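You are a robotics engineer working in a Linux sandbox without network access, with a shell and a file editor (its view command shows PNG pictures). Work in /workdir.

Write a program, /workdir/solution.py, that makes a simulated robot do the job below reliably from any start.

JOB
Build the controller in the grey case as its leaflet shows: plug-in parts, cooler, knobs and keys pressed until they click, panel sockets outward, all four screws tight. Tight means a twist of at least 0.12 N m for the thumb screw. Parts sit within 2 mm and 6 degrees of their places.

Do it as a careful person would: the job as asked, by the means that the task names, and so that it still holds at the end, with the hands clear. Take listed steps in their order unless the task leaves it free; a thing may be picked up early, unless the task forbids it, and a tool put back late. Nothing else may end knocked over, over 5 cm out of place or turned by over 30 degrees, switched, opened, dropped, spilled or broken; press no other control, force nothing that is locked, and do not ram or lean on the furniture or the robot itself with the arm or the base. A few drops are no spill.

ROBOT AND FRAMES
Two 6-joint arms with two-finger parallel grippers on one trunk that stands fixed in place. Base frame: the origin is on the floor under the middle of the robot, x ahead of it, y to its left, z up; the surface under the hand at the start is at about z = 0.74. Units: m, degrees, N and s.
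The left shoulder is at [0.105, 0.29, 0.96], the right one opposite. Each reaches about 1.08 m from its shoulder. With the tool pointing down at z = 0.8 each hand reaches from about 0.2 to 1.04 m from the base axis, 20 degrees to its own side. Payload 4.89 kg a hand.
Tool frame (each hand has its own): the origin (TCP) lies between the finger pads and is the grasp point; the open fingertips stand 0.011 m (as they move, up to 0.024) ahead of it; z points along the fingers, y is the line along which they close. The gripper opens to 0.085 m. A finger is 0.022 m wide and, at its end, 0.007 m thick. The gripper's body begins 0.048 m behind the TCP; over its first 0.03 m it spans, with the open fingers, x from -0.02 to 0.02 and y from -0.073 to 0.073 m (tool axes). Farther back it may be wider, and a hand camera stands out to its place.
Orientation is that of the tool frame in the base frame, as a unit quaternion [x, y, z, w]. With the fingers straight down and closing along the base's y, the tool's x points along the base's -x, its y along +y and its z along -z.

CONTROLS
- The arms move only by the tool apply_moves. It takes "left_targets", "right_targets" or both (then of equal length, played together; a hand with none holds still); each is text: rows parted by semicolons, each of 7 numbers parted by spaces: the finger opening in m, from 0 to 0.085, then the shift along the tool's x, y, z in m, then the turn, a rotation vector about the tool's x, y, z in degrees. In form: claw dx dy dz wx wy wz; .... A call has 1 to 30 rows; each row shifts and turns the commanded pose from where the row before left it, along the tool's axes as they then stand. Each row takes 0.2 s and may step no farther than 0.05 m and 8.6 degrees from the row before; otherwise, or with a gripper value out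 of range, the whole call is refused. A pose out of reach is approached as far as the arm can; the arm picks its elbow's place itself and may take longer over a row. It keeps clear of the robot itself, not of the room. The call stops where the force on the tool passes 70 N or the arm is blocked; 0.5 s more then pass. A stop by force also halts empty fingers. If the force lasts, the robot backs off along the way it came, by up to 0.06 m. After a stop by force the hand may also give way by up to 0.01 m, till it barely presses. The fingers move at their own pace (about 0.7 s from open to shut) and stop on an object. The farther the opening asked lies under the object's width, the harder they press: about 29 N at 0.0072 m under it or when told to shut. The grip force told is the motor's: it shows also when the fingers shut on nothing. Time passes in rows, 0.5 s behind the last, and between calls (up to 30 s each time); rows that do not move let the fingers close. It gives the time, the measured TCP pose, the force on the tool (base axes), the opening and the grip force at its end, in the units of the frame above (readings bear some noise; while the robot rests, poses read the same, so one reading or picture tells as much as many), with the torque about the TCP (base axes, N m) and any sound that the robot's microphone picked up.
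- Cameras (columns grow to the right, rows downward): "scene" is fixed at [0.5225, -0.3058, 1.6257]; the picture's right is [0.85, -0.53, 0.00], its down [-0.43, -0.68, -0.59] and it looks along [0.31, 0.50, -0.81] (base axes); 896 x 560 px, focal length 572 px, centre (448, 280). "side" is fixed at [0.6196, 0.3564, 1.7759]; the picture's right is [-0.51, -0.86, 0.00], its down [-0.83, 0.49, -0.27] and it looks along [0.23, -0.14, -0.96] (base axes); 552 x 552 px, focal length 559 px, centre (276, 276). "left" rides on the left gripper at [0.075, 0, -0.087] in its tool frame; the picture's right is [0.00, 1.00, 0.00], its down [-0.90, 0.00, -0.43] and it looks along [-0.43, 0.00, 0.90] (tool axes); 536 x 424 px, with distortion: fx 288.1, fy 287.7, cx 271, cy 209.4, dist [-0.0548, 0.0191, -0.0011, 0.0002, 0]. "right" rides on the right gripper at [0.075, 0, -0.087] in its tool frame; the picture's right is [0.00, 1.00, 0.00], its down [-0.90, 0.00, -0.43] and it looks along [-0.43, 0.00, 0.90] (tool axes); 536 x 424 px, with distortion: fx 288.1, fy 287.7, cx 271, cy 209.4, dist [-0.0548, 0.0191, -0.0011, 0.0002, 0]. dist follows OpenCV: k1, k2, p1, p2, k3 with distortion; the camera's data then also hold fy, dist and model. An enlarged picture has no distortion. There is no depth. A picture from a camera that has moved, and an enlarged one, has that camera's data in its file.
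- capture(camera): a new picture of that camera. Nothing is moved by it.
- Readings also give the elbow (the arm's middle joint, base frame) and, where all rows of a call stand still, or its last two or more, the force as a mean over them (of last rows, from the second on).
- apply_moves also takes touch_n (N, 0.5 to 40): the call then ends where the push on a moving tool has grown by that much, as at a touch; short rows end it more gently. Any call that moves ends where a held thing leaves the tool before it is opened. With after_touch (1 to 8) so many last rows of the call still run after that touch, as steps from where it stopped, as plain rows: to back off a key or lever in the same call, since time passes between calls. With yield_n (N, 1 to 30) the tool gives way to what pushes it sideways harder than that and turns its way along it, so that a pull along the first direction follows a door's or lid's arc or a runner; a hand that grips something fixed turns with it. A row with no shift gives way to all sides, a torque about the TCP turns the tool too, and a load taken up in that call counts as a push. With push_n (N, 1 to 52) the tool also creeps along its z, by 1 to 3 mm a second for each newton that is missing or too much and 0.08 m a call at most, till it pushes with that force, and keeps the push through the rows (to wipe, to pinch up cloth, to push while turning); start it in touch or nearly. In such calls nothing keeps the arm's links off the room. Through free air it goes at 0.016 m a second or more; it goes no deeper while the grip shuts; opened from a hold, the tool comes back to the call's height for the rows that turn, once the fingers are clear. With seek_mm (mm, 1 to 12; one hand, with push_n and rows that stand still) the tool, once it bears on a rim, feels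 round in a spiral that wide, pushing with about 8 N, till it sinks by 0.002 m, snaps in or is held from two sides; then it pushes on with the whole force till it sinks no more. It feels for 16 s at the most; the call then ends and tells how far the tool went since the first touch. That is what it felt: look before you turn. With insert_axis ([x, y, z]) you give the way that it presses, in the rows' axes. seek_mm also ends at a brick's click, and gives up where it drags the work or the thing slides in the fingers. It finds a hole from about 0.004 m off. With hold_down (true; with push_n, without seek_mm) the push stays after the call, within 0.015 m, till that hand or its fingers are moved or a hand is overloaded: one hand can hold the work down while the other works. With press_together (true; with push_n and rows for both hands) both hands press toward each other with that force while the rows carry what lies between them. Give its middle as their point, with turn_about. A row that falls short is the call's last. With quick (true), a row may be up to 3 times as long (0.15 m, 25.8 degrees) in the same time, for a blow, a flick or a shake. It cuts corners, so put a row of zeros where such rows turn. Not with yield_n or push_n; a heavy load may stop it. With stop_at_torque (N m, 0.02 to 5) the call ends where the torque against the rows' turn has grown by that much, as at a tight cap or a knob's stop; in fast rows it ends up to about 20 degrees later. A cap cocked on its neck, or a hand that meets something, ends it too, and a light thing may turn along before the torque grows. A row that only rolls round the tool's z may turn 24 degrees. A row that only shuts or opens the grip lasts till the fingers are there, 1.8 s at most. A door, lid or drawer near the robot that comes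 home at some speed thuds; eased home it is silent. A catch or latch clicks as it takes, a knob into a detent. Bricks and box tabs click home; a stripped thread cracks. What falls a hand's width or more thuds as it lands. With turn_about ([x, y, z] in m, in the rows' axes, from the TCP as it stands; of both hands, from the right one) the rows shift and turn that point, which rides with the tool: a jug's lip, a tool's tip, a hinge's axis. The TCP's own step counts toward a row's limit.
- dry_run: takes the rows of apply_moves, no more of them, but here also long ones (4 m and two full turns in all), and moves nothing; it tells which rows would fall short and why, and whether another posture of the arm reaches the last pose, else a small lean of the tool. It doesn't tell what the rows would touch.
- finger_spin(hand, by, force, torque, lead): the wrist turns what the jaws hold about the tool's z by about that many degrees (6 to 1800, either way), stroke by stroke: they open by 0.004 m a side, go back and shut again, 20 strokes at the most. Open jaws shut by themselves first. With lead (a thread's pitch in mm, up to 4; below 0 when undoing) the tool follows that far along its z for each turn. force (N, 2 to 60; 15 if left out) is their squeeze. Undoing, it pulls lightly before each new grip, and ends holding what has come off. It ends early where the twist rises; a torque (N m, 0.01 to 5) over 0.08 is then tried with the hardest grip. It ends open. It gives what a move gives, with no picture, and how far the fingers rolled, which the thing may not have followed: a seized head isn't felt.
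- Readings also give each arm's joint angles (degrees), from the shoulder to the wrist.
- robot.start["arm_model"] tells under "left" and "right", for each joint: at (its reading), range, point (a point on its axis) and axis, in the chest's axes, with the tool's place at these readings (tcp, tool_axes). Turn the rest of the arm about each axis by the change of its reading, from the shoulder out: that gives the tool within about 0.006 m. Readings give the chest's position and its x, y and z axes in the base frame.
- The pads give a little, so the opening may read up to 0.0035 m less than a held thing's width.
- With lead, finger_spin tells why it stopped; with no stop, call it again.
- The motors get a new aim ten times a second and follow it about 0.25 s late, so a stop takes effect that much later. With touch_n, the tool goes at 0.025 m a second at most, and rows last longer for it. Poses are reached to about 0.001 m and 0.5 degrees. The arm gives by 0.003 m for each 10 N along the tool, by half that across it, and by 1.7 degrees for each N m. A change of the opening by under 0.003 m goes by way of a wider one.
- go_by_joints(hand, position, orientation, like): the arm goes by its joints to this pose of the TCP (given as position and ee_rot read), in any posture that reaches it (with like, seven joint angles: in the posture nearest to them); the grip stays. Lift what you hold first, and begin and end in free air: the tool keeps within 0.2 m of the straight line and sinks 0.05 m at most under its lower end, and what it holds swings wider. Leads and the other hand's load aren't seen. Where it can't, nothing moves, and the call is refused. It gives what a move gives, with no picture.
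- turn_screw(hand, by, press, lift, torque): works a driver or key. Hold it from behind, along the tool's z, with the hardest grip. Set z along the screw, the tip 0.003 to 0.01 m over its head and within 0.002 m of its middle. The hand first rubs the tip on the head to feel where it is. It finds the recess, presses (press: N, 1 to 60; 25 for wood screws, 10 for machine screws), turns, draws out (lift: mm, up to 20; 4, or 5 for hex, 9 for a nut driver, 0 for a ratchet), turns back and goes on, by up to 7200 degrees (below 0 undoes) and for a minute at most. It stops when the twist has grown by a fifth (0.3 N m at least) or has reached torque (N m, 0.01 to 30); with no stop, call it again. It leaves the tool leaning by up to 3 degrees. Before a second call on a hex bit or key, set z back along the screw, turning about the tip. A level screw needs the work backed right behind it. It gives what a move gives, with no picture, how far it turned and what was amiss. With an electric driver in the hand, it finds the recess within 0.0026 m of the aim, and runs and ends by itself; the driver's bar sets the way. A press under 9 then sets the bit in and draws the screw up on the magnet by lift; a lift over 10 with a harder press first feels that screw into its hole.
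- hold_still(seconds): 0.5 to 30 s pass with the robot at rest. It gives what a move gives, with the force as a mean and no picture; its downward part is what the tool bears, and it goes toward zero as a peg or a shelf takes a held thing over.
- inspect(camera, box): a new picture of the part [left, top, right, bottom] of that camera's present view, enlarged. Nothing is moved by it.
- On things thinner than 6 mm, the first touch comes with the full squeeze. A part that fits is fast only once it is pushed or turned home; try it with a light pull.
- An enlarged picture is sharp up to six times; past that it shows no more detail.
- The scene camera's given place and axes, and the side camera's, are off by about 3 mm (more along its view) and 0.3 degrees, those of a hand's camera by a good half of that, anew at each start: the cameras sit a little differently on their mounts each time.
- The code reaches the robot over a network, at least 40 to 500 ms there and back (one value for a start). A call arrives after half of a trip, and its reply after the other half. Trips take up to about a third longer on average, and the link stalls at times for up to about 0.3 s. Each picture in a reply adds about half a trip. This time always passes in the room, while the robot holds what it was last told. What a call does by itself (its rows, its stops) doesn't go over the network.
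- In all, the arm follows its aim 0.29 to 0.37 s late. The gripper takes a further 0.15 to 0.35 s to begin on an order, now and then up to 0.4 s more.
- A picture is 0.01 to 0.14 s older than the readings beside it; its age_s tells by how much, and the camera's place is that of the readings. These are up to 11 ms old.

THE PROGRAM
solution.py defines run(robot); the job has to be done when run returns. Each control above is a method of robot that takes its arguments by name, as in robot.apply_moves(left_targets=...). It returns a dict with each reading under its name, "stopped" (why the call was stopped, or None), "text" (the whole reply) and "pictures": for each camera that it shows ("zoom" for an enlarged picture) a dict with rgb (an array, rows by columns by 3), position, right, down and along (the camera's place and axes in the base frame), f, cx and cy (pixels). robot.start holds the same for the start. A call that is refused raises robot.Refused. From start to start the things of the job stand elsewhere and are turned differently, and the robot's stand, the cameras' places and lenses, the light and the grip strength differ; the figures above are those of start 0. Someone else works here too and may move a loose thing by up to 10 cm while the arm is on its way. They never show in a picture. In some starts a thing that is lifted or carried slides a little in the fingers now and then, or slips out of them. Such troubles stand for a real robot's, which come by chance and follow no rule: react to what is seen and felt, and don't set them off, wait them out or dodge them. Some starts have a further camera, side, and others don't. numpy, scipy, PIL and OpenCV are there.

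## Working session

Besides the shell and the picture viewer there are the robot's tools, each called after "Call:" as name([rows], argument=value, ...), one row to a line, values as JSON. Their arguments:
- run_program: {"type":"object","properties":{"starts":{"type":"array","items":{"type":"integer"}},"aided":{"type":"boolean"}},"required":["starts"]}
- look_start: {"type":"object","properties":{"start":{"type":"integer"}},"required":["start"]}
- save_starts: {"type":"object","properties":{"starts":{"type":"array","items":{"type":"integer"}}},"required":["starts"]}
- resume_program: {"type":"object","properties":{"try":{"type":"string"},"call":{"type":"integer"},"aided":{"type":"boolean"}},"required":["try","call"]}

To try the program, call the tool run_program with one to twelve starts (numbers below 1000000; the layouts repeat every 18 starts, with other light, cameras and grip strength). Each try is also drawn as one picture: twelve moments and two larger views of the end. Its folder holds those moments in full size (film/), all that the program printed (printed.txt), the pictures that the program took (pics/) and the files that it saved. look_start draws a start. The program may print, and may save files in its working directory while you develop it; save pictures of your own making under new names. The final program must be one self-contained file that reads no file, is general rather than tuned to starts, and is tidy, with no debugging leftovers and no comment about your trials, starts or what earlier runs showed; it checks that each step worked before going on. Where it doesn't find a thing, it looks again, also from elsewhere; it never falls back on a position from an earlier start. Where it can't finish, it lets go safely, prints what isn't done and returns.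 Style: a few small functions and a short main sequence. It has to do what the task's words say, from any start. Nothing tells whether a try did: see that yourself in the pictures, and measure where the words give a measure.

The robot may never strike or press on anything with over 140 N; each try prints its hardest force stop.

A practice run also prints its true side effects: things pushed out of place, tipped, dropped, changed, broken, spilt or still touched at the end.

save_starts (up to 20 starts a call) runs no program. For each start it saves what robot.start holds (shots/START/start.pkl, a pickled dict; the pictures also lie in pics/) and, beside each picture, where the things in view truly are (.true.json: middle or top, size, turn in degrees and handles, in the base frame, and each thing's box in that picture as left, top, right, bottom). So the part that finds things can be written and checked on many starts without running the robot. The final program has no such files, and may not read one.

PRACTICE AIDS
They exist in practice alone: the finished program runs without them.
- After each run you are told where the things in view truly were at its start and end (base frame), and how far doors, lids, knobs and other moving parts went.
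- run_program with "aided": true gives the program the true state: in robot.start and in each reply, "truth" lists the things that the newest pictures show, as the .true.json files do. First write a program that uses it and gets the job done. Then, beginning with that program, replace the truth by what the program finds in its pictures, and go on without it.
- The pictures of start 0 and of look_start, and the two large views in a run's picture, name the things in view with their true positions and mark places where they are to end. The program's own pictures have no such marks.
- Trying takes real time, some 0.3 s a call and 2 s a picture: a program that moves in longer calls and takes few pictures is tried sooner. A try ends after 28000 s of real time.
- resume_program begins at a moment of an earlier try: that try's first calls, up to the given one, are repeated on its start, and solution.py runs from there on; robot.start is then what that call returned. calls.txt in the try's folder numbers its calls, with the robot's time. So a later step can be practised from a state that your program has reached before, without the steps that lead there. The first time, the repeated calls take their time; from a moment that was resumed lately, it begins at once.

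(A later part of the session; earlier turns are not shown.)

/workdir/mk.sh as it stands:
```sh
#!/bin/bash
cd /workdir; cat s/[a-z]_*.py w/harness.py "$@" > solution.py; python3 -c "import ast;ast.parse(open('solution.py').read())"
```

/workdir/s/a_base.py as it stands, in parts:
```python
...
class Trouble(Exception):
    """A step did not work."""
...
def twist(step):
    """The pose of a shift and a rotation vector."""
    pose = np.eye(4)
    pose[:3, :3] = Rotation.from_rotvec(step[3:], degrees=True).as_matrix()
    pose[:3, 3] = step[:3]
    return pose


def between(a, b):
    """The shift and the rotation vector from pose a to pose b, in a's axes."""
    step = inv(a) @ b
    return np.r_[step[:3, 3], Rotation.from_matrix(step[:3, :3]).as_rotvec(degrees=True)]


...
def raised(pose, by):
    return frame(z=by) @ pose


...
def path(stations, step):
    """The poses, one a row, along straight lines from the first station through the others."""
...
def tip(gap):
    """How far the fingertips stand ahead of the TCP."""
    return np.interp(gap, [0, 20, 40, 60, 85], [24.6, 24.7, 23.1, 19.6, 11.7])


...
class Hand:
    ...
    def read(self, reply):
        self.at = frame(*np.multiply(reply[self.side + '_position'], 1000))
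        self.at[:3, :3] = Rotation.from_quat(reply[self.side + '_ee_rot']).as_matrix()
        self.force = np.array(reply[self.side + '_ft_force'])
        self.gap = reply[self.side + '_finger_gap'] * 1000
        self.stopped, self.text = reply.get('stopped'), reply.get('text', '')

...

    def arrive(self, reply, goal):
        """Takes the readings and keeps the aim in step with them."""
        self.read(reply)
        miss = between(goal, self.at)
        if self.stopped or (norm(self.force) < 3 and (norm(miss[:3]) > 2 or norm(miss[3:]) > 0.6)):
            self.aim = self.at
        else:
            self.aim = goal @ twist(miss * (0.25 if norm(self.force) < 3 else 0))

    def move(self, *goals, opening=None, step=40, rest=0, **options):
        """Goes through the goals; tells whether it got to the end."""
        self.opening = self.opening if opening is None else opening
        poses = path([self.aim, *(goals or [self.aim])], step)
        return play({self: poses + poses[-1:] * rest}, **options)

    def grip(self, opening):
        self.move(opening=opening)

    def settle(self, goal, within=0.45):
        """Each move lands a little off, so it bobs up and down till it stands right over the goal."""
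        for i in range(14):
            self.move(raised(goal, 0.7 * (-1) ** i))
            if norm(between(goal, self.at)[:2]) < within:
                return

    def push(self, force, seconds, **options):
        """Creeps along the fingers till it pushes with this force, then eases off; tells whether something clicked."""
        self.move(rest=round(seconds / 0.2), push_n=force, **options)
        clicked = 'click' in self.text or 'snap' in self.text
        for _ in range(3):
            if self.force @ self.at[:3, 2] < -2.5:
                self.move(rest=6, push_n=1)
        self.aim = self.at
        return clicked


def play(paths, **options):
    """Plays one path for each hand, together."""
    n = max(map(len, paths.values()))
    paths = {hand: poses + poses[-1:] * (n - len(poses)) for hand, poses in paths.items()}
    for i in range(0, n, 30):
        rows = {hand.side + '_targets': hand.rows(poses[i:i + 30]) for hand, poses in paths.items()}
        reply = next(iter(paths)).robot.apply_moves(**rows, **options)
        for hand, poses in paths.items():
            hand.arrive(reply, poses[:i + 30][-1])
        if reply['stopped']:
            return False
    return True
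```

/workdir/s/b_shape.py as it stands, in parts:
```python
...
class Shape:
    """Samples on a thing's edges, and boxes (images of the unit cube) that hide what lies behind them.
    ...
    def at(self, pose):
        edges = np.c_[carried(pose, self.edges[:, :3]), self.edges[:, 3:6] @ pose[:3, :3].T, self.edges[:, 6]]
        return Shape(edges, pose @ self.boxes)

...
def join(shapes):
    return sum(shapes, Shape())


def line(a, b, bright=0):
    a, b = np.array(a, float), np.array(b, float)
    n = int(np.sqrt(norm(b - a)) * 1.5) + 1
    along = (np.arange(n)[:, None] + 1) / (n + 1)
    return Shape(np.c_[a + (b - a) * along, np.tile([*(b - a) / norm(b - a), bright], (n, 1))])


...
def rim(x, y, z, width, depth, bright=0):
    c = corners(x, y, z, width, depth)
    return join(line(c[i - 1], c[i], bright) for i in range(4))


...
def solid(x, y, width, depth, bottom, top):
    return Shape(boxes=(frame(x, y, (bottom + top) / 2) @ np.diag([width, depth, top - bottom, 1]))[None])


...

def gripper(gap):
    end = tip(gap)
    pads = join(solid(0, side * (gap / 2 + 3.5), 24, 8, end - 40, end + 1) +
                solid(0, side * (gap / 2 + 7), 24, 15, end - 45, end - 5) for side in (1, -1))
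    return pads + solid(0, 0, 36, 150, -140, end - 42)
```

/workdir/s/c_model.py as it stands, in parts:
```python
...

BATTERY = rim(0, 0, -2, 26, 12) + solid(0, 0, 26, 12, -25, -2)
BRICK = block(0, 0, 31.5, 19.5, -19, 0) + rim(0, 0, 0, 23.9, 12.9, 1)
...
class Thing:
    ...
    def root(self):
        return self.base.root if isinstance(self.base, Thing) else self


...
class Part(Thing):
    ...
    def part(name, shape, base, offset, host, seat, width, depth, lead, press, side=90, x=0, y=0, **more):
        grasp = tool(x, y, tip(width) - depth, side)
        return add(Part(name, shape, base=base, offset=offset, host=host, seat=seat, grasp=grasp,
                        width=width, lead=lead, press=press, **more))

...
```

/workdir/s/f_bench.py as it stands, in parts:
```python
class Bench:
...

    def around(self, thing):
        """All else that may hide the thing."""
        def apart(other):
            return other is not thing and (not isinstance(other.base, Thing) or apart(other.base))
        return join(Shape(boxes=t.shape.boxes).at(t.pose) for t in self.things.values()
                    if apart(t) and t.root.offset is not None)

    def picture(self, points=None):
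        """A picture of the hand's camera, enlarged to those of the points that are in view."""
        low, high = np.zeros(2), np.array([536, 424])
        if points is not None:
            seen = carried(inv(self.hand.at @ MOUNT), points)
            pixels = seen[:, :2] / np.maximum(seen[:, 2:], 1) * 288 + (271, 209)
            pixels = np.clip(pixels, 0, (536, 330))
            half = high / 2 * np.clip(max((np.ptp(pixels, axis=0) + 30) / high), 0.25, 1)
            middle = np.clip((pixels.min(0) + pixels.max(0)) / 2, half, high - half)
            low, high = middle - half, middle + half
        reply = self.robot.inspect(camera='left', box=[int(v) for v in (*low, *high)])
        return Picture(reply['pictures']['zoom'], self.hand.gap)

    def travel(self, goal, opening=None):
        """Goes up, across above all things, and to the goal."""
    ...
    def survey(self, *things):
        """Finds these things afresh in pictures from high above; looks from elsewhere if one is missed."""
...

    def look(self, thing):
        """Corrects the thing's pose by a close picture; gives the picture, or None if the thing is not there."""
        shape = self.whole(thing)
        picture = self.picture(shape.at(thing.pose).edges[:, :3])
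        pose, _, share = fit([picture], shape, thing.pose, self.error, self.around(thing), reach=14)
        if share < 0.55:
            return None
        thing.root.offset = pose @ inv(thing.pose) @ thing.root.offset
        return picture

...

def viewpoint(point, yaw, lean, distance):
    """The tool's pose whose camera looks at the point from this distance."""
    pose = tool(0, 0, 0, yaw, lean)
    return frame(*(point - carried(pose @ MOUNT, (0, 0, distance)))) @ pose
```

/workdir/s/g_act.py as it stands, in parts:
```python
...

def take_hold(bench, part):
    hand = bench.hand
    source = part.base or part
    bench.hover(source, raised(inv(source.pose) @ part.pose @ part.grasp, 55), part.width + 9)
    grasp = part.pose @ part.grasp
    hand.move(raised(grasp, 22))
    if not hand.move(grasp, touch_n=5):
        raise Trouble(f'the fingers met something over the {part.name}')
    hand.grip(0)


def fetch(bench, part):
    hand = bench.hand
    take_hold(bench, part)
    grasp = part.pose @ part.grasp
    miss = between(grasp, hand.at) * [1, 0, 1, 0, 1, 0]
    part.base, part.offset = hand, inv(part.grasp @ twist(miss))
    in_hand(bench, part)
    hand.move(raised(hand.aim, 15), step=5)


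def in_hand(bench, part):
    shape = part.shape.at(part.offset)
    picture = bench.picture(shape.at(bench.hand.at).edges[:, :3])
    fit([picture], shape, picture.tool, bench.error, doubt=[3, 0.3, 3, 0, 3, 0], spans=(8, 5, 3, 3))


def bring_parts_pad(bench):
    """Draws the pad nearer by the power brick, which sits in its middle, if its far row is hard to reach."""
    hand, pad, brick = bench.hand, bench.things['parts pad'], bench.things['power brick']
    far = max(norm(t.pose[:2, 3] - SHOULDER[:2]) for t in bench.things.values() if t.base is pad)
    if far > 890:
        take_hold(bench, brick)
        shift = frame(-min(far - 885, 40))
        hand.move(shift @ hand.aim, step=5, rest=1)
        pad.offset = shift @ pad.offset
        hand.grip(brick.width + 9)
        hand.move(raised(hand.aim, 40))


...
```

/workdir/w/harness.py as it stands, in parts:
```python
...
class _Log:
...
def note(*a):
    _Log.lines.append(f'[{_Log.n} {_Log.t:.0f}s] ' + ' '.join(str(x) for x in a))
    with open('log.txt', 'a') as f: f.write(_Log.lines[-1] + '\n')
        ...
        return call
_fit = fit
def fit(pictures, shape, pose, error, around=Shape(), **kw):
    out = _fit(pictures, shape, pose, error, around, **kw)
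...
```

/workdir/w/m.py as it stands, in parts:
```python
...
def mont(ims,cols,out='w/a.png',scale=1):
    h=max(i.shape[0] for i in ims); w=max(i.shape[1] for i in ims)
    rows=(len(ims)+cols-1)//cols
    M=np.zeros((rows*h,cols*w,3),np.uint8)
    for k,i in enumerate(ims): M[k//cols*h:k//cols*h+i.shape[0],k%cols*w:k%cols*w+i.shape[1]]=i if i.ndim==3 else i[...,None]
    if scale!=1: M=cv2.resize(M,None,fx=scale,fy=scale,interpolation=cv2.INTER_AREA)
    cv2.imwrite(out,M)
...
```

```bash
cd /workdir; cat w/m.py; python3 - <<'EOF'
import sys; sys.path.insert(0,'w')
from m import mont
import cv2,glob
fs=['runs/017_start6/fit0032_in_hand.jpg','runs/017_start6/fit0035_look.jpg','runs/017_start4/fit0061_look.jpg','runs/017_start4/fit0168_look.jpg','runs/017_start4/fit0184_look.jpg','runs/017_start4/fit0143_look.jpg']
ims=[cv2.imread(f) for f in fs]; print([i.shape for i in ims])
mont(ims,3,'w/v.png',0.8)
EOF
```

```text
import sys,cv2,glob,numpy as np
def mont(ims,cols,out='w/a.png',scale=1):
    h=max(i.shape[0] for i in ims); w=max(i.shape[1] for i in ims)
    rows=(len(ims)+cols-1)//cols
    M=np.zeros((rows*h,cols*w,3),np.uint8)
    for k,i in enumerate(ims): M[k//cols*h:k//cols*h+i.shape[0],k%cols*w:k%cols*w+i.shape[1]]=i if i.ndim==3 else i[...,None]
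    if scale!=1: M=cv2.resize(M,None,fx=scale,fy=scale,interpolation=cv2.INTER_AREA)
    cv2.imwrite(out,M)
if __name__=='__main__':
    d=glob.glob(f'runs/{int(sys.argv[1]):03d}_*')[0]; cols=int(sys.argv[2]); ims=[]; sc=1
    for a in sys.argv[3:]:
        if a[0]=='s': sc=float(a[1:]); continue
        for f in sorted(glob.glob(f'{d}/pics/{int(a):03d}_*.png')):
            im=cv2.imread(f); cv2.putText(im,a,(4,16),0,.55,(0,255,255),1); ims.append(im)
    mont(ims,cols,scale=sc)
[(421, 536, 3), (421, 536, 3), (421, 536, 3), (421, 536, 3), (421, 536, 3), (421, 536, 3)]
```

View /workdir/w/v.png

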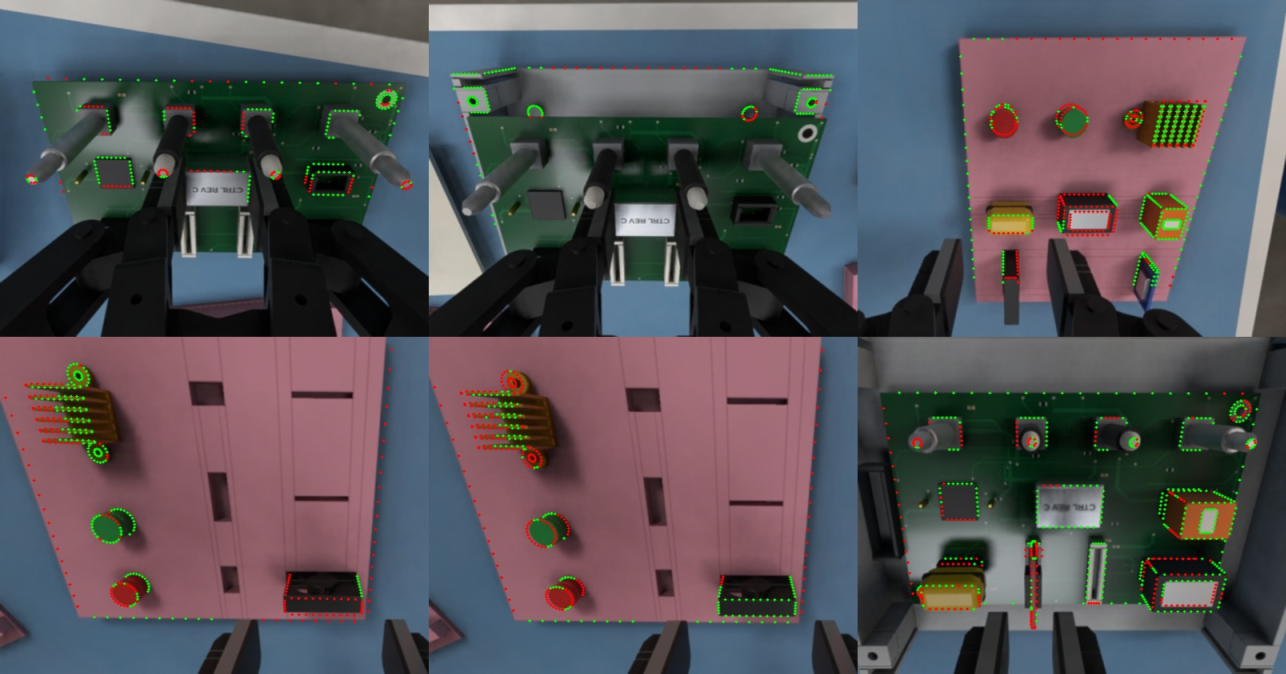

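```bash
cd /workdir; python3 - <<'EOF'
import sys; sys.path.insert(0,'w')
from m import mont
import cv2,glob
fs=[f'runs/017_start4/fit{n:04d}_in_hand.jpg' for n in (65,69,85,89,108,112,127,131,153)]
ims=[cv2.imread(f) for f in fs]
mont(ims,3,'w/v.png',0.8)
EOF
ls runs/017_start4/pics | head; cat w/o2.py | head -60
```

```text
000_left.json
000_left.png
000_right.json
000_right.png
000_scene.json
000_scene.png
000_side.json
000_side.png
004_zoom.json
004_zoom.png
from off import *
import pickle
ERR=pickle.load(open('/workdir/w/err13.pkl','rb'))
DZ={6:-.55,12:.2,1:.8,4:0,10:0,17:0}
def pfit(P,model,par,err,fixed=(),spans=(14,10,7,5,3,3)):
    names=[k for k in par if k not in fixed]; x=np.array([par[k] for k in names],float); x0=x.copy()
    class A(dict): __getattr__=dict.__getitem__
    ev=lambda x:model(A({**par,**dict(zip(names,x))}))
    for span in spans:
        S=ev(x); D=[]
        for e in np.eye(len(x)):
            for h in(1e-3,-1e-3):
                s=ev(x+e*h)
                if len(s.edges)==len(S.edges): break
            D.append((s.edges[:,:3]-S.edges[:,:3])/h)
        D=np.array(D); J=[];O=[];H=[]
        for p in P:
            k=p.shows(S.edges[:,:3],err,S)
            if not k.any(): continue
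            c,r=profiles(p,S,np.eye(4),err,Shape(),span); o,h=peaks(c)
            J.append(np.einsum('nj,pnj->np',r[:,:3],D[:,k])); O.append(o); H.append(h)
        J,O,H=map(np.concatenate,(J,O,H)); st=np.zeros(len(x))
        for _ in range(8):
            w=np.clip(H/6-.3,0,1)/(1+((O-J@st)*5/span)**2); N=J.T*w
            st=np.linalg.solve(N@J+.02*np.eye(len(x)),N@O-.02*(x-x0))
        x=x+st
    return dict(zip(names,x)),ev(x),np.mean(abs(O-J@st)<1)
def table(R):
    for k in R[0]:
        v=np.array([r[k] for r in R]); print(f'{k}={np.median(v):.2f}({np.std(v):.2f})',end=' ')
    print()
if __name__=='__main__':
  R=[];R2=[];R3=[];ims=[]
  for s in ERR:
    P=pics(f'/workdir/w/keep/013_start{s}',G13); err=ERR[s]; Z=740+DZ[s]
    T=xyz(true(s,'power brick'))
    def left(q):
        S=rim(q.px,q.py,q.pz,q.pw,q.ph)+block(q.rx,q.ry,q.rw,q.rh,14,q.rz)+rim(q.rx,q.ry,q.rz,q.lw,q.lh,1)
        S+=block(0,0,q.bw,q.bh,14,q.bz)+rim(0,0,q.bz,q.blw,q.blh,1)
        S+=block(q.c0,q.cy,q.ct,q.cl,14,q.cz)+block(q.c1,q.cy,q.ct,q.cl,14,q.cz)+block(q.fx,q.fy,q.fw,q.fl,14,q.fz)
        S+=circle(q.k0,q.ky,q.kz,q.kr)+circle(q.k1,q.ky,q.kz,q.kr)+solid(48,0,29,15,14,38)
        for i in range(6): S+=rim(q.ox+(i-2.5)/5*(q.ow-q.of),q.oy,q.oz,q.of,q.oh,1)
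        for t in(1,-1): S+=circle(q.ox+t*q.ed,q.oy,q.ez,q.er)+circle(q.ox+t*q.ed,q.oy,q.ez,q.ei,-1)
        S+=solid(q.ox,q.oy,22,22,14,q.oz-.5)
        return S.at(frame(q.X,q.Y,Z,q.yaw))
    r,S,q=pfit(P[9:13]+P[:2],left,dict(X=T[0],Y=T[1],yaw=T[3],px=0,py=-7,pz=13,pw=146,ph=174,rx=-48,ry=0,rw=16,rh=21,rz=36.3,lw=10,lh=6,bw=32,bh=20,bz=32.3,blw=24,blh=13,c0=-48,c1=0,cy=54,ct=2.4,cl=36,cz=35.1,fx=48,fy=54,fw=10,fl=40,fz=43,k0=14,k1=52,ky=-58,kz=26,kr=7.2,ox=-38,oy=-58,ow=22,of=1.1,oz=35.1,oh=22,ed=16,ez=17.4,er=4.5,ei=1.76),err,fixed=["pz"],spans=(14,10,7,5,3,3)); R.append(r); print(s,q)
    if s in(6,17): ims+=[draw(p,S,np.eye(4),err) for p in P[9:13]]
    T=xyz(true(s,'controller cover'))
    def cover(q):
        S=rim(0,0,q.z,200,148)+rim(0,q.by,q.bz,q.gw,q.gh,1)+rim(0,q.by,q.z,q.bw,q.bh,-1)+rim(0,q.by,q.bz,q.bw,q.bh,-1)+solid(0,q.by,q.bw-.5,q.bh-.5,0,q.bz-.3)
        S+=join(circle(a*92,b*60,q.z,q.hr,-1) for a,b in QUARTERS)+join(circle(x,-36,q.z,q.kr,-1) for x,_ in SHAFTS)
        return S.at(frame(q.X,q.Y,Z,q.yaw))
    r,S,q=pfit(P[3:5]+P[2:3],cover,dict(X=T[0],Y=T[1],yaw=T[3],z=18,by=14,bz=34,gw=66,gh=24,bw=78,bh=34,hr=2.6,kr=5.27),err); R2.append(r)
    if s in(6,17): ims+=[draw(p,S,np.eye(4),err) for p in P[3:5]]
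    T=xyz(true(s,'input panel'))
    def right(q):
        S=rim(0,q.py,13,q.pw,q.ph)+join(circle(q[f's{i}'],q.sy,25.3,q.sr) for i in range(4))+join(circle(q[f'k{i}'],q.sy,30.3,q.kr,1) for i in range(2))
        for y in(q.p0,q.p1): S+=rim(0,y,45,187,2.5)+solid(0,y,187,2.5,0,45)
        return S.at(frame(q.X,q.Y,Z,q.yaw))
    r,S,q=pfit(P[15:16]+P[1:3]+P[4:5],right,dict(X=T[0],Y=T[1],yaw=T[3],py=-7,pw=210,ph=134,s0=-87,s1=-53,s2=-19,s3=15,sy=-50,sr=7.5,k0=51,k1=88,kr=7,p0=0,p1=43.5),err,fixed=['sy'],spans=(7,5,3,3)); R3.append(r)
```

View /workdir/w/v.png

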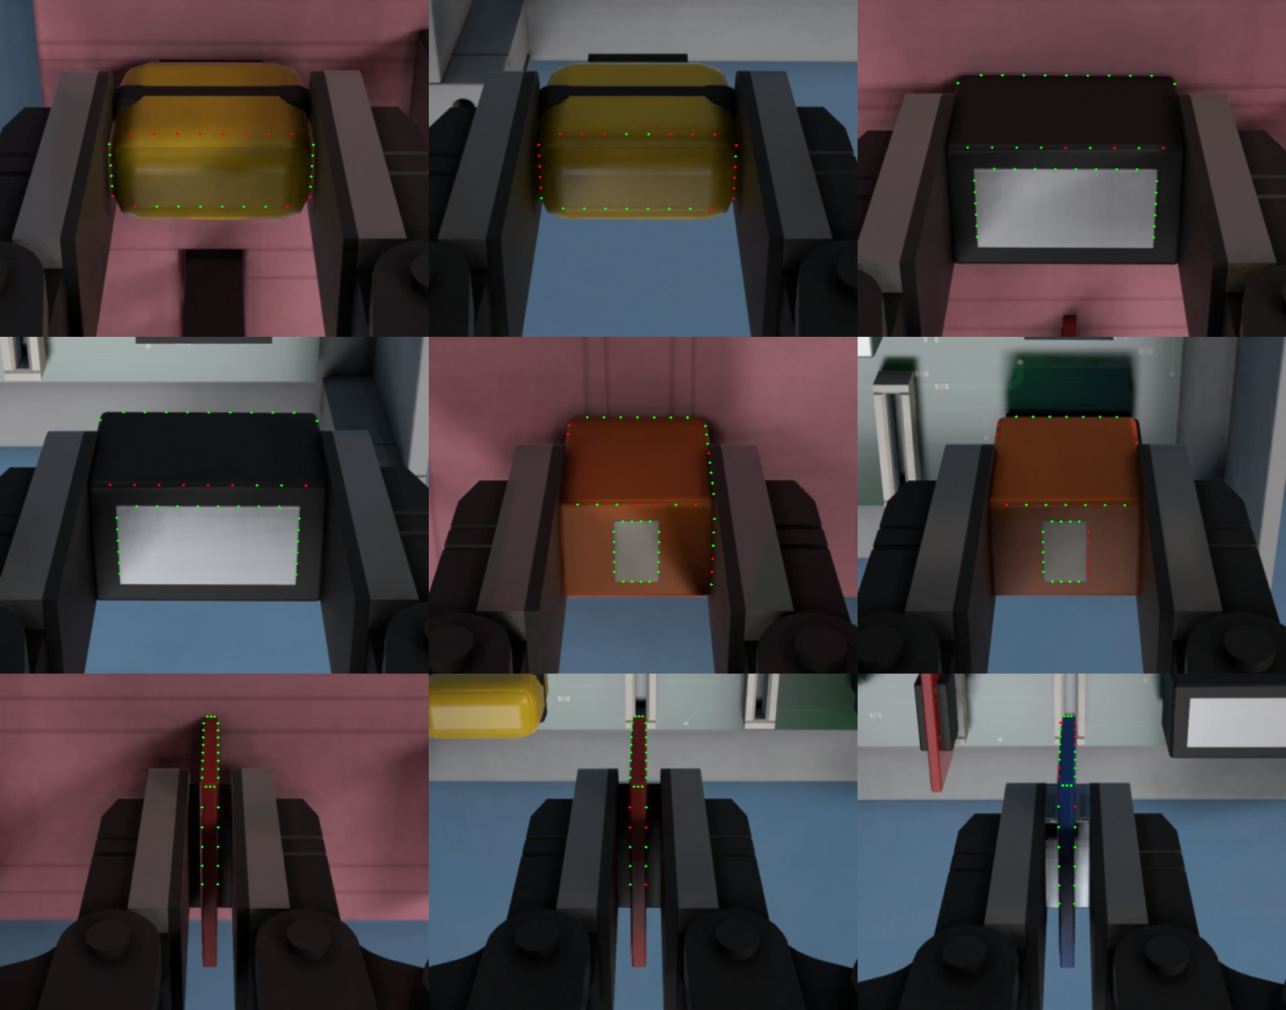

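```bash
cd /workdir; python3 - <<'EOF'
def sub(p,a,b,new):
    s=open(p).read(); i=s.index(a); j=s.index(b,i) if b else len(s); open(p,'w').write(s[:i]+new+s[j:])
sub('s/a_base.py',"    def arrive(","    def move(",'')
sub('s/a_base.py',"            hand.arrive(","        if reply['stopped']","""            hand.read(reply)
            hand.aim = hand.at if reply['stopped'] else poses[:i + 30][-1]
""")
sub('s/a_base.py',"        for i in range(14):","    def push(","""        for i in range(14):
            self.move(raised(goal, 0.7 * (-1) ** i))
            if i:
                self.aim = self.aim @ twist(between(self.aim, self.at) * 0.35)
            if norm(between(goal, self.at)[:2]) < within:
                return

""")
sub('s/b_shape.py',"def gripper(",None,'''def gripper(gap):
    end = tip(gap)
    fingers = join(solid(0, side * (gap / 2 + 3.7), 23, 8, end - 40, end + 0.5) +
                   solid(0, side * (gap / 2 + 8), 24, 14, end - 45, end - 5) +
                   solid(0, side * (gap / 2 + 38), 38, 74, -140, end - 42) for side in (1, -1))
    return fingers + solid(0, 0, 40, 150, -140, -40)
''')
sub('s/f_bench.py',"    def around(","    def picture(",'''    def around(self, thing):
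        """All else that may hide the thing."""
        return join(Shape(boxes=t.shape.boxes).at(t.pose) for t in self.things.values()
                    if t is not thing and t.root.offset is not None)

''')
sub('s/f_bench.py',"    def look(","def viewpoint(",'''    def look(self, thing, reach=14):
        """Corrects the thing's pose by a close picture; tells whether the thing is there."""
        picture = self.picture(thing.shape.at(thing.pose).edges[:, :3])
        pose, _, share = fit([picture], thing.shape, thing.pose, self.error, self.around(thing), reach=reach)
        if share > 0.55:
            moved = thing.root if thing.base is getattr(thing, 'host', None) else thing
            moved.offset = moved.offset @ inv(moved.pose) @ pose @ inv(thing.pose) @ moved.pose
        return share > 0.55

    def hover(self, thing, spot, opening=None):
        """Goes to the spot, given in the thing's frame, and makes sure that the thing is still there."""
        for _ in range(3):
            self.travel(thing.pose @ spot, opening)
            if self.look(thing):
                return
            self.survey(thing.root)
        raise Trouble(f'the {thing.name} is not where it was seen')


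''')
sub('s/g_act.py',"def take_hold(","def bring_parts_pad",'''def take_hold(bench, part):
    hand = bench.hand
    source = part.base or part
    bench.hover(source, raised(inv(source.pose) @ part.pose @ part.grasp, 55), part.width + 9)
    if part.base:
        bench.look(part)
    grasp = part.pose @ part.grasp
    hand.move(raised(grasp, 22))
    hand.settle(raised(grasp, 21), 1)
    if not hand.move(grasp, touch_n=5):
        raise Trouble(f'the fingers met something over the {part.name}')
    hand.grip(0)
    note('grasp', between(grasp, hand.at))


def fetch(bench, part):
    hand = bench.hand
    take_hold(bench, part)
    miss = between(part.pose @ part.grasp, hand.at) * [1, 0, 1, 0, 1, 0]
    part.base, part.offset = hand, inv(part.grasp @ twist(miss))
    in_hand(bench, part)
    hand.move(raised(hand.aim, 15), step=5)


def in_hand(bench, part):
    shape = part.shape.at(part.offset)
    picture = bench.picture(shape.at(bench.hand.at).edges[:, :3])
    large = part.name in ('board', 'cover')
    pose, _, share = fit([picture], shape, picture.tool, bench.error, doubt=[3, 1, 3, 1, 3, 1] if large else [3, 0.3, 3, 0, 3, 0], spans=(8, 5, 3, 3))
    if large and share > 0.6:
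        part.offset = inv(picture.tool) @ pose @ part.offset


''')
s=open('s/c_model.py').read()
s=s.replace("BATTERY = rim(0, 0, -2, 26, 12) + solid(0, 0, 26, 12, -25, -2)","BATTERY = (solid(0, 0, 27, 13, -24, -1.2) +\n           join(line((-10, s * 6.5, -1), (10, s * 6.5, -1)) + line((s * 14.5, -4, -4), (s * 14.5, 4, -4)) +\n                line((-10, s * 7.6, -16), (10, s * 7.6, -16)) + line((-10, s * 7.6, -19), (10, s * 7.6, -19)) for s in (1, -1)))")
open('s/c_model.py','w').write(s)
s=open('w/harness.py').read()
s=s.replace("_fit = fit\n","""_play = play
def play(paths, **o):
    ok = _play(paths, **o); h = _Log.bench.hand
    if h in paths and ok and 'push_n' not in o: note('      e', between(paths[h][-1], h.at), len(paths[h]))
    return ok
_fit = fit
""")
open('w/harness.py','w').write(s)
EOF
./mk.sh
```

```text
(no output)
```

Call:
run_program(starts=[6,4,19,20])

```text
start 6: the program ran to its end; ended at 1351 s after 593 calls; force stops 0; side effects: none; picture: runs/018_start6/film.png
truly, at the start (base frame, m): controller case middle [0.897, 0.179, 0.764], turned -65.0 degrees; main board middle [0.664, 0.396, 0.78], turned -83.0 degrees; case fan middle [0.941, 0.431, 0.763], turned -72.0 degrees; input panel middle [0.943, -0.089, 0.764], turned -97.0 degrees; output panel middle [0.987, -0.094, 0.764], turned -97.0 degrees; controller cover middle [0.754, -0.094, 0.764], turned -87.0 degrees; plug-in relay middle [0.859, 0.505, 0.761], turned 18.0 degrees; power brick middle [0.875, 0.46, 0.759], turned -72.0 degrees; radio card middle [0.911, 0.522, 0.761], turned -72.0 degrees; input card middle [0.926, 0.477, 0.761], turned 108.0 degrees; backup battery middle [0.89, 0.414, 0.762], turned -72.0 degrees; processor cooler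 middle [0.808, 0.477, 0.764], turned -72.0 degrees; key cap middle [0.824, 0.428, 0.759], turned -72.0 degrees; key cap middle [0.836, 0.392, 0.759], turned -72.0 degrees; thumb screw middle [0.905, 0.003, 0.754], turned -97.0 degrees; thumb screw middle [0.901, -0.03, 0.754], turned -97.0 degrees
truly, at the end (base frame, m): controller case middle [0.698, 0.157, 0.764], turned -90.0 degrees; main board middle [0.699, 0.156, 0.777], turned -90.0 degrees; case fan middle [0.699, 0.066, 0.766], turned -89.0 degrees; input panel middle [0.626, 0.157, 0.767], turned -90.0 degrees; output panel middle [0.771, 0.157, 0.767], turned -90.0 degrees; controller cover middle [0.699, 0.157, 0.798], turned -90.0 degrees; plug-in relay middle [0.695, 0.212, 0.768], turned -90.0 degrees; power brick middle [0.731, 0.213, 0.767], turned -89.0 degrees; radio card middle [0.73, 0.173, 0.768], turned -90.0 degrees; input card middle [0.73, 0.141, 0.768], turned 90.0 degrees; backup battery middle [0.731, 0.102, 0.769], turned -90.0 degrees; processor cooler middle [0.694, 0.104, 0.766], turned -89.0 degrees; key cap middle [0.663, 0.173, 0.8], turned -90.0 degrees; key cap middle [0.663, 0.139, 0.8], turned -90.0 degrees; thumb screw middle [0.758, 0.249, 0.794], turned 112.0 degrees; thumb screw middle [0.639, 0.065, 0.794], turned 94.0 degrees

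start 4: the program ran to its end; ended at 1273 s after 544 calls; force stops 0; side effects: none; picture: runs/018_start4/film.png
truly, at the start (base frame, m): controller case middle [0.816, 0.204, 0.764], turned -95.0 degrees; main board middle [0.67, 0.447, 0.78], turned -78.0 degrees; case fan middle [0.964, 0.394, 0.763], turned -103.0 degrees; input panel middle [0.925, -0.04, 0.764], turned -79.0 degrees; output panel middle [0.968, -0.031, 0.764], turned -79.0 degrees; controller cover middle [0.704, -0.088, 0.764], turned -75.0 degrees; plug-in relay middle [0.933, 0.5, 0.761], turned -13.0 degrees; power brick middle [0.923, 0.453, 0.759], turned -103.0 degrees; radio card middle [0.986, 0.488, 0.761], turned -103.0 degrees; input card middle [0.975, 0.441, 0.761], turned 77.0 degrees; backup battery middle [0.912, 0.406, 0.762], turned -103.0 degrees; processor cooler middle [0.875, 0.503, 0.764], turned -103.0 degrees; key cap middle [0.863, 0.452, 0.759], turned -103.0 degrees; key cap middle [0.854, 0.415, 0.759], turned -103.0 degrees; thumb screw middle [0.86, 0.036, 0.754], turned -79.0 degrees; thumb screw middle [0.867, 0.003, 0.754], turned -79.0 degrees
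truly, at the end (base frame, m): controller case middle [0.686, 0.19, 0.764], turned -92.0 degrees; main board middle [0.686, 0.189, 0.777], turned -92.0 degrees; case fan middle [0.683, 0.099, 0.766], turned -92.0 degrees; input panel middle [0.614, 0.192, 0.767], turned -92.0 degrees; output panel middle [0.758, 0.187, 0.767], turned -92.0 degrees; controller cover middle [0.686, 0.189, 0.798], turned -92.0 degrees; plug-in relay middle [0.684, 0.245, 0.768], turned -92.0 degrees; power brick middle [0.719, 0.244, 0.767], turned -92.0 degrees; radio card middle [0.717, 0.204, 0.769], turned -92.0 degrees; input card middle [0.716, 0.172, 0.768], turned 88.0 degrees; backup battery middle [0.716, 0.134, 0.77], turned -91.0 degrees; processor cooler middle [0.679, 0.138, 0.766], turned -92.0 degrees; key cap middle [0.65, 0.208, 0.8], turned -92.0 degrees; key cap middle [0.649, 0.174, 0.8], turned -92.0 degrees; thumb screw middle [0.749, 0.28, 0.794], turned 119.0 degrees; thumb screw middle [0.622, 0.1, 0.794], turned 98.0 degrees

start 19: the program ran to its end; ended at 63 s after 31 calls; force stops 0; side effects: wj ctrl cell is still touched; picture: runs/018_start19/film.png
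truly, at the start (base frame, m): controller case middle [0.808, 0.203, 0.764], turned -74.0 degrees; main board middle [0.701, 0.454, 0.78], turned -101.0 degrees; case fan middle [0.973, 0.428, 0.763], turned -70.0 degrees; input panel middle [0.889, -0.043, 0.764], turned -91.0 degrees; output panel middle [0.933, -0.043, 0.764], turned -91.0 degrees; controller cover middle [0.687, -0.07, 0.764], turned -79.0 degrees; plug-in relay middle [0.889, 0.5, 0.761], turned 20.0 degrees; power brick middle [0.906, 0.455, 0.759], turned -70.0 degrees; radio card middle [0.94, 0.518, 0.761], turned -70.0 degrees; input card middle [0.956, 0.473, 0.761], turned 110.0 degrees; backup battery middle [0.922, 0.41, 0.762], turned -70.0 degrees; processor cooler middle [0.838, 0.47, 0.764], turned -70.0 degrees; key cap middle [0.856, 0.422, 0.759], turned -70.0 degrees; key cap middle [0.869, 0.386, 0.759], turned -70.0 degrees; thumb screw middle [0.841, 0.045, 0.754], turned -91.0 degrees; thumb screw middle [0.841, 0.011, 0.754], turned -91.0 degrees
truly, at the end (base frame, m): controller case middle [0.693, 0.202, 0.764], turned -89.0 degrees; main board middle [0.701, 0.454, 0.78], turned -101.0 degrees; case fan middle [0.973, 0.428, 0.763], turned -70.0 degrees; input panel middle [0.889, -0.043, 0.764], turned -91.0 degrees; output panel middle [0.933, -0.043, 0.764], turned -91.0 degrees; controller cover middle [0.687, -0.07, 0.764], turned -79.0 degrees; plug-in relay middle [0.889, 0.5, 0.761], turned 20.0 degrees; power brick middle [0.906, 0.455, 0.759], turned -70.0 degrees; radio card middle [0.94, 0.518, 0.761], turned -70.0 degrees; input card middle [0.956, 0.473, 0.761], turned 110.0 degrees; backup battery middle [0.923, 0.409, 0.763], turned -70.0 degrees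; processor cooler middle [0.838, 0.47, 0.764], turned -70.0 degrees; key cap middle [0.856, 0.422, 0.759], turned -70.0 degrees; key cap middle [0.869, 0.386, 0.759], turned -70.0 degrees; thumb screw middle [0.841, 0.045, 0.754], turned -91.0 degrees; thumb screw middle [0.841, 0.011, 0.754], turned -91.0 degrees
TROUBLE the fingers met something over the power brick

start 20: the program ran to its end; ended at 1334 s after 535 calls; force stops 0; side effects: none; picture: runs/018_start20/film.png
truly, at the start (base frame, m): controller case middle [0.861, 0.184, 0.764], turned -97.0 degrees; main board middle [0.677, 0.459, 0.78], turned -66.0 degrees; case fan middle [0.928, 0.363, 0.763], turned -105.0 degrees; input panel middle [0.916, -0.084, 0.764], turned -88.0 degrees; output panel middle [0.959, -0.082, 0.764], turned -88.0 degrees; controller cover middle [0.723, -0.086, 0.764], turned -85.0 degrees; plug-in relay middle [0.9, 0.469, 0.761], turned -15.0 degrees; power brick middle [0.888, 0.423, 0.759], turned -105.0 degrees; radio card middle [0.952, 0.456, 0.761], turned -105.0 degrees; input card middle [0.94, 0.409, 0.761], turned 75.0 degrees; backup battery middle [0.876, 0.376, 0.762], turned -105.0 degrees; processor cooler middle [0.842, 0.474, 0.764], turned -105.0 degrees; key cap middle [0.828, 0.424, 0.759], turned -105.0 degrees; key cap middle [0.819, 0.387, 0.759], turned -105.0 degrees; thumb screw middle [0.864, 0.001, 0.754], turned -88.0 degrees; thumb screw middle [0.865, -0.033, 0.754], turned -88.0 degrees
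truly, at the end (base frame, m): controller case middle [0.691, 0.195, 0.764], turned -91.0 degrees; main board middle [0.691, 0.195, 0.777], turned -91.0 degrees; case fan middle [0.691, 0.105, 0.766], turned -91.0 degrees; input panel middle [0.619, 0.196, 0.767], turned -91.0 degrees; output panel middle [0.763, 0.195, 0.767], turned -91.0 degrees; controller cover middle [0.691, 0.194, 0.798], turned -91.0 degrees; plug-in relay middle [0.688, 0.251, 0.768], turned -91.0 degrees; power brick middle [0.724, 0.251, 0.766], turned -91.0 degrees; radio card middle [0.723, 0.211, 0.768], turned -91.0 degrees; input card middle [0.722, 0.179, 0.768], turned 89.0 degrees; backup battery middle [0.723, 0.141, 0.77], turned -91.0 degrees; processor cooler middle [0.686, 0.143, 0.766], turned -91.0 degrees; key cap middle [0.655, 0.212, 0.8], turned -91.0 degrees; key cap middle [0.655, 0.178, 0.8], turned -90.0 degrees; thumb screw middle [0.752, 0.287, 0.794], turned 130.0 degrees; thumb screw middle [0.63, 0.104, 0.794], turned 92.0 degrees
```

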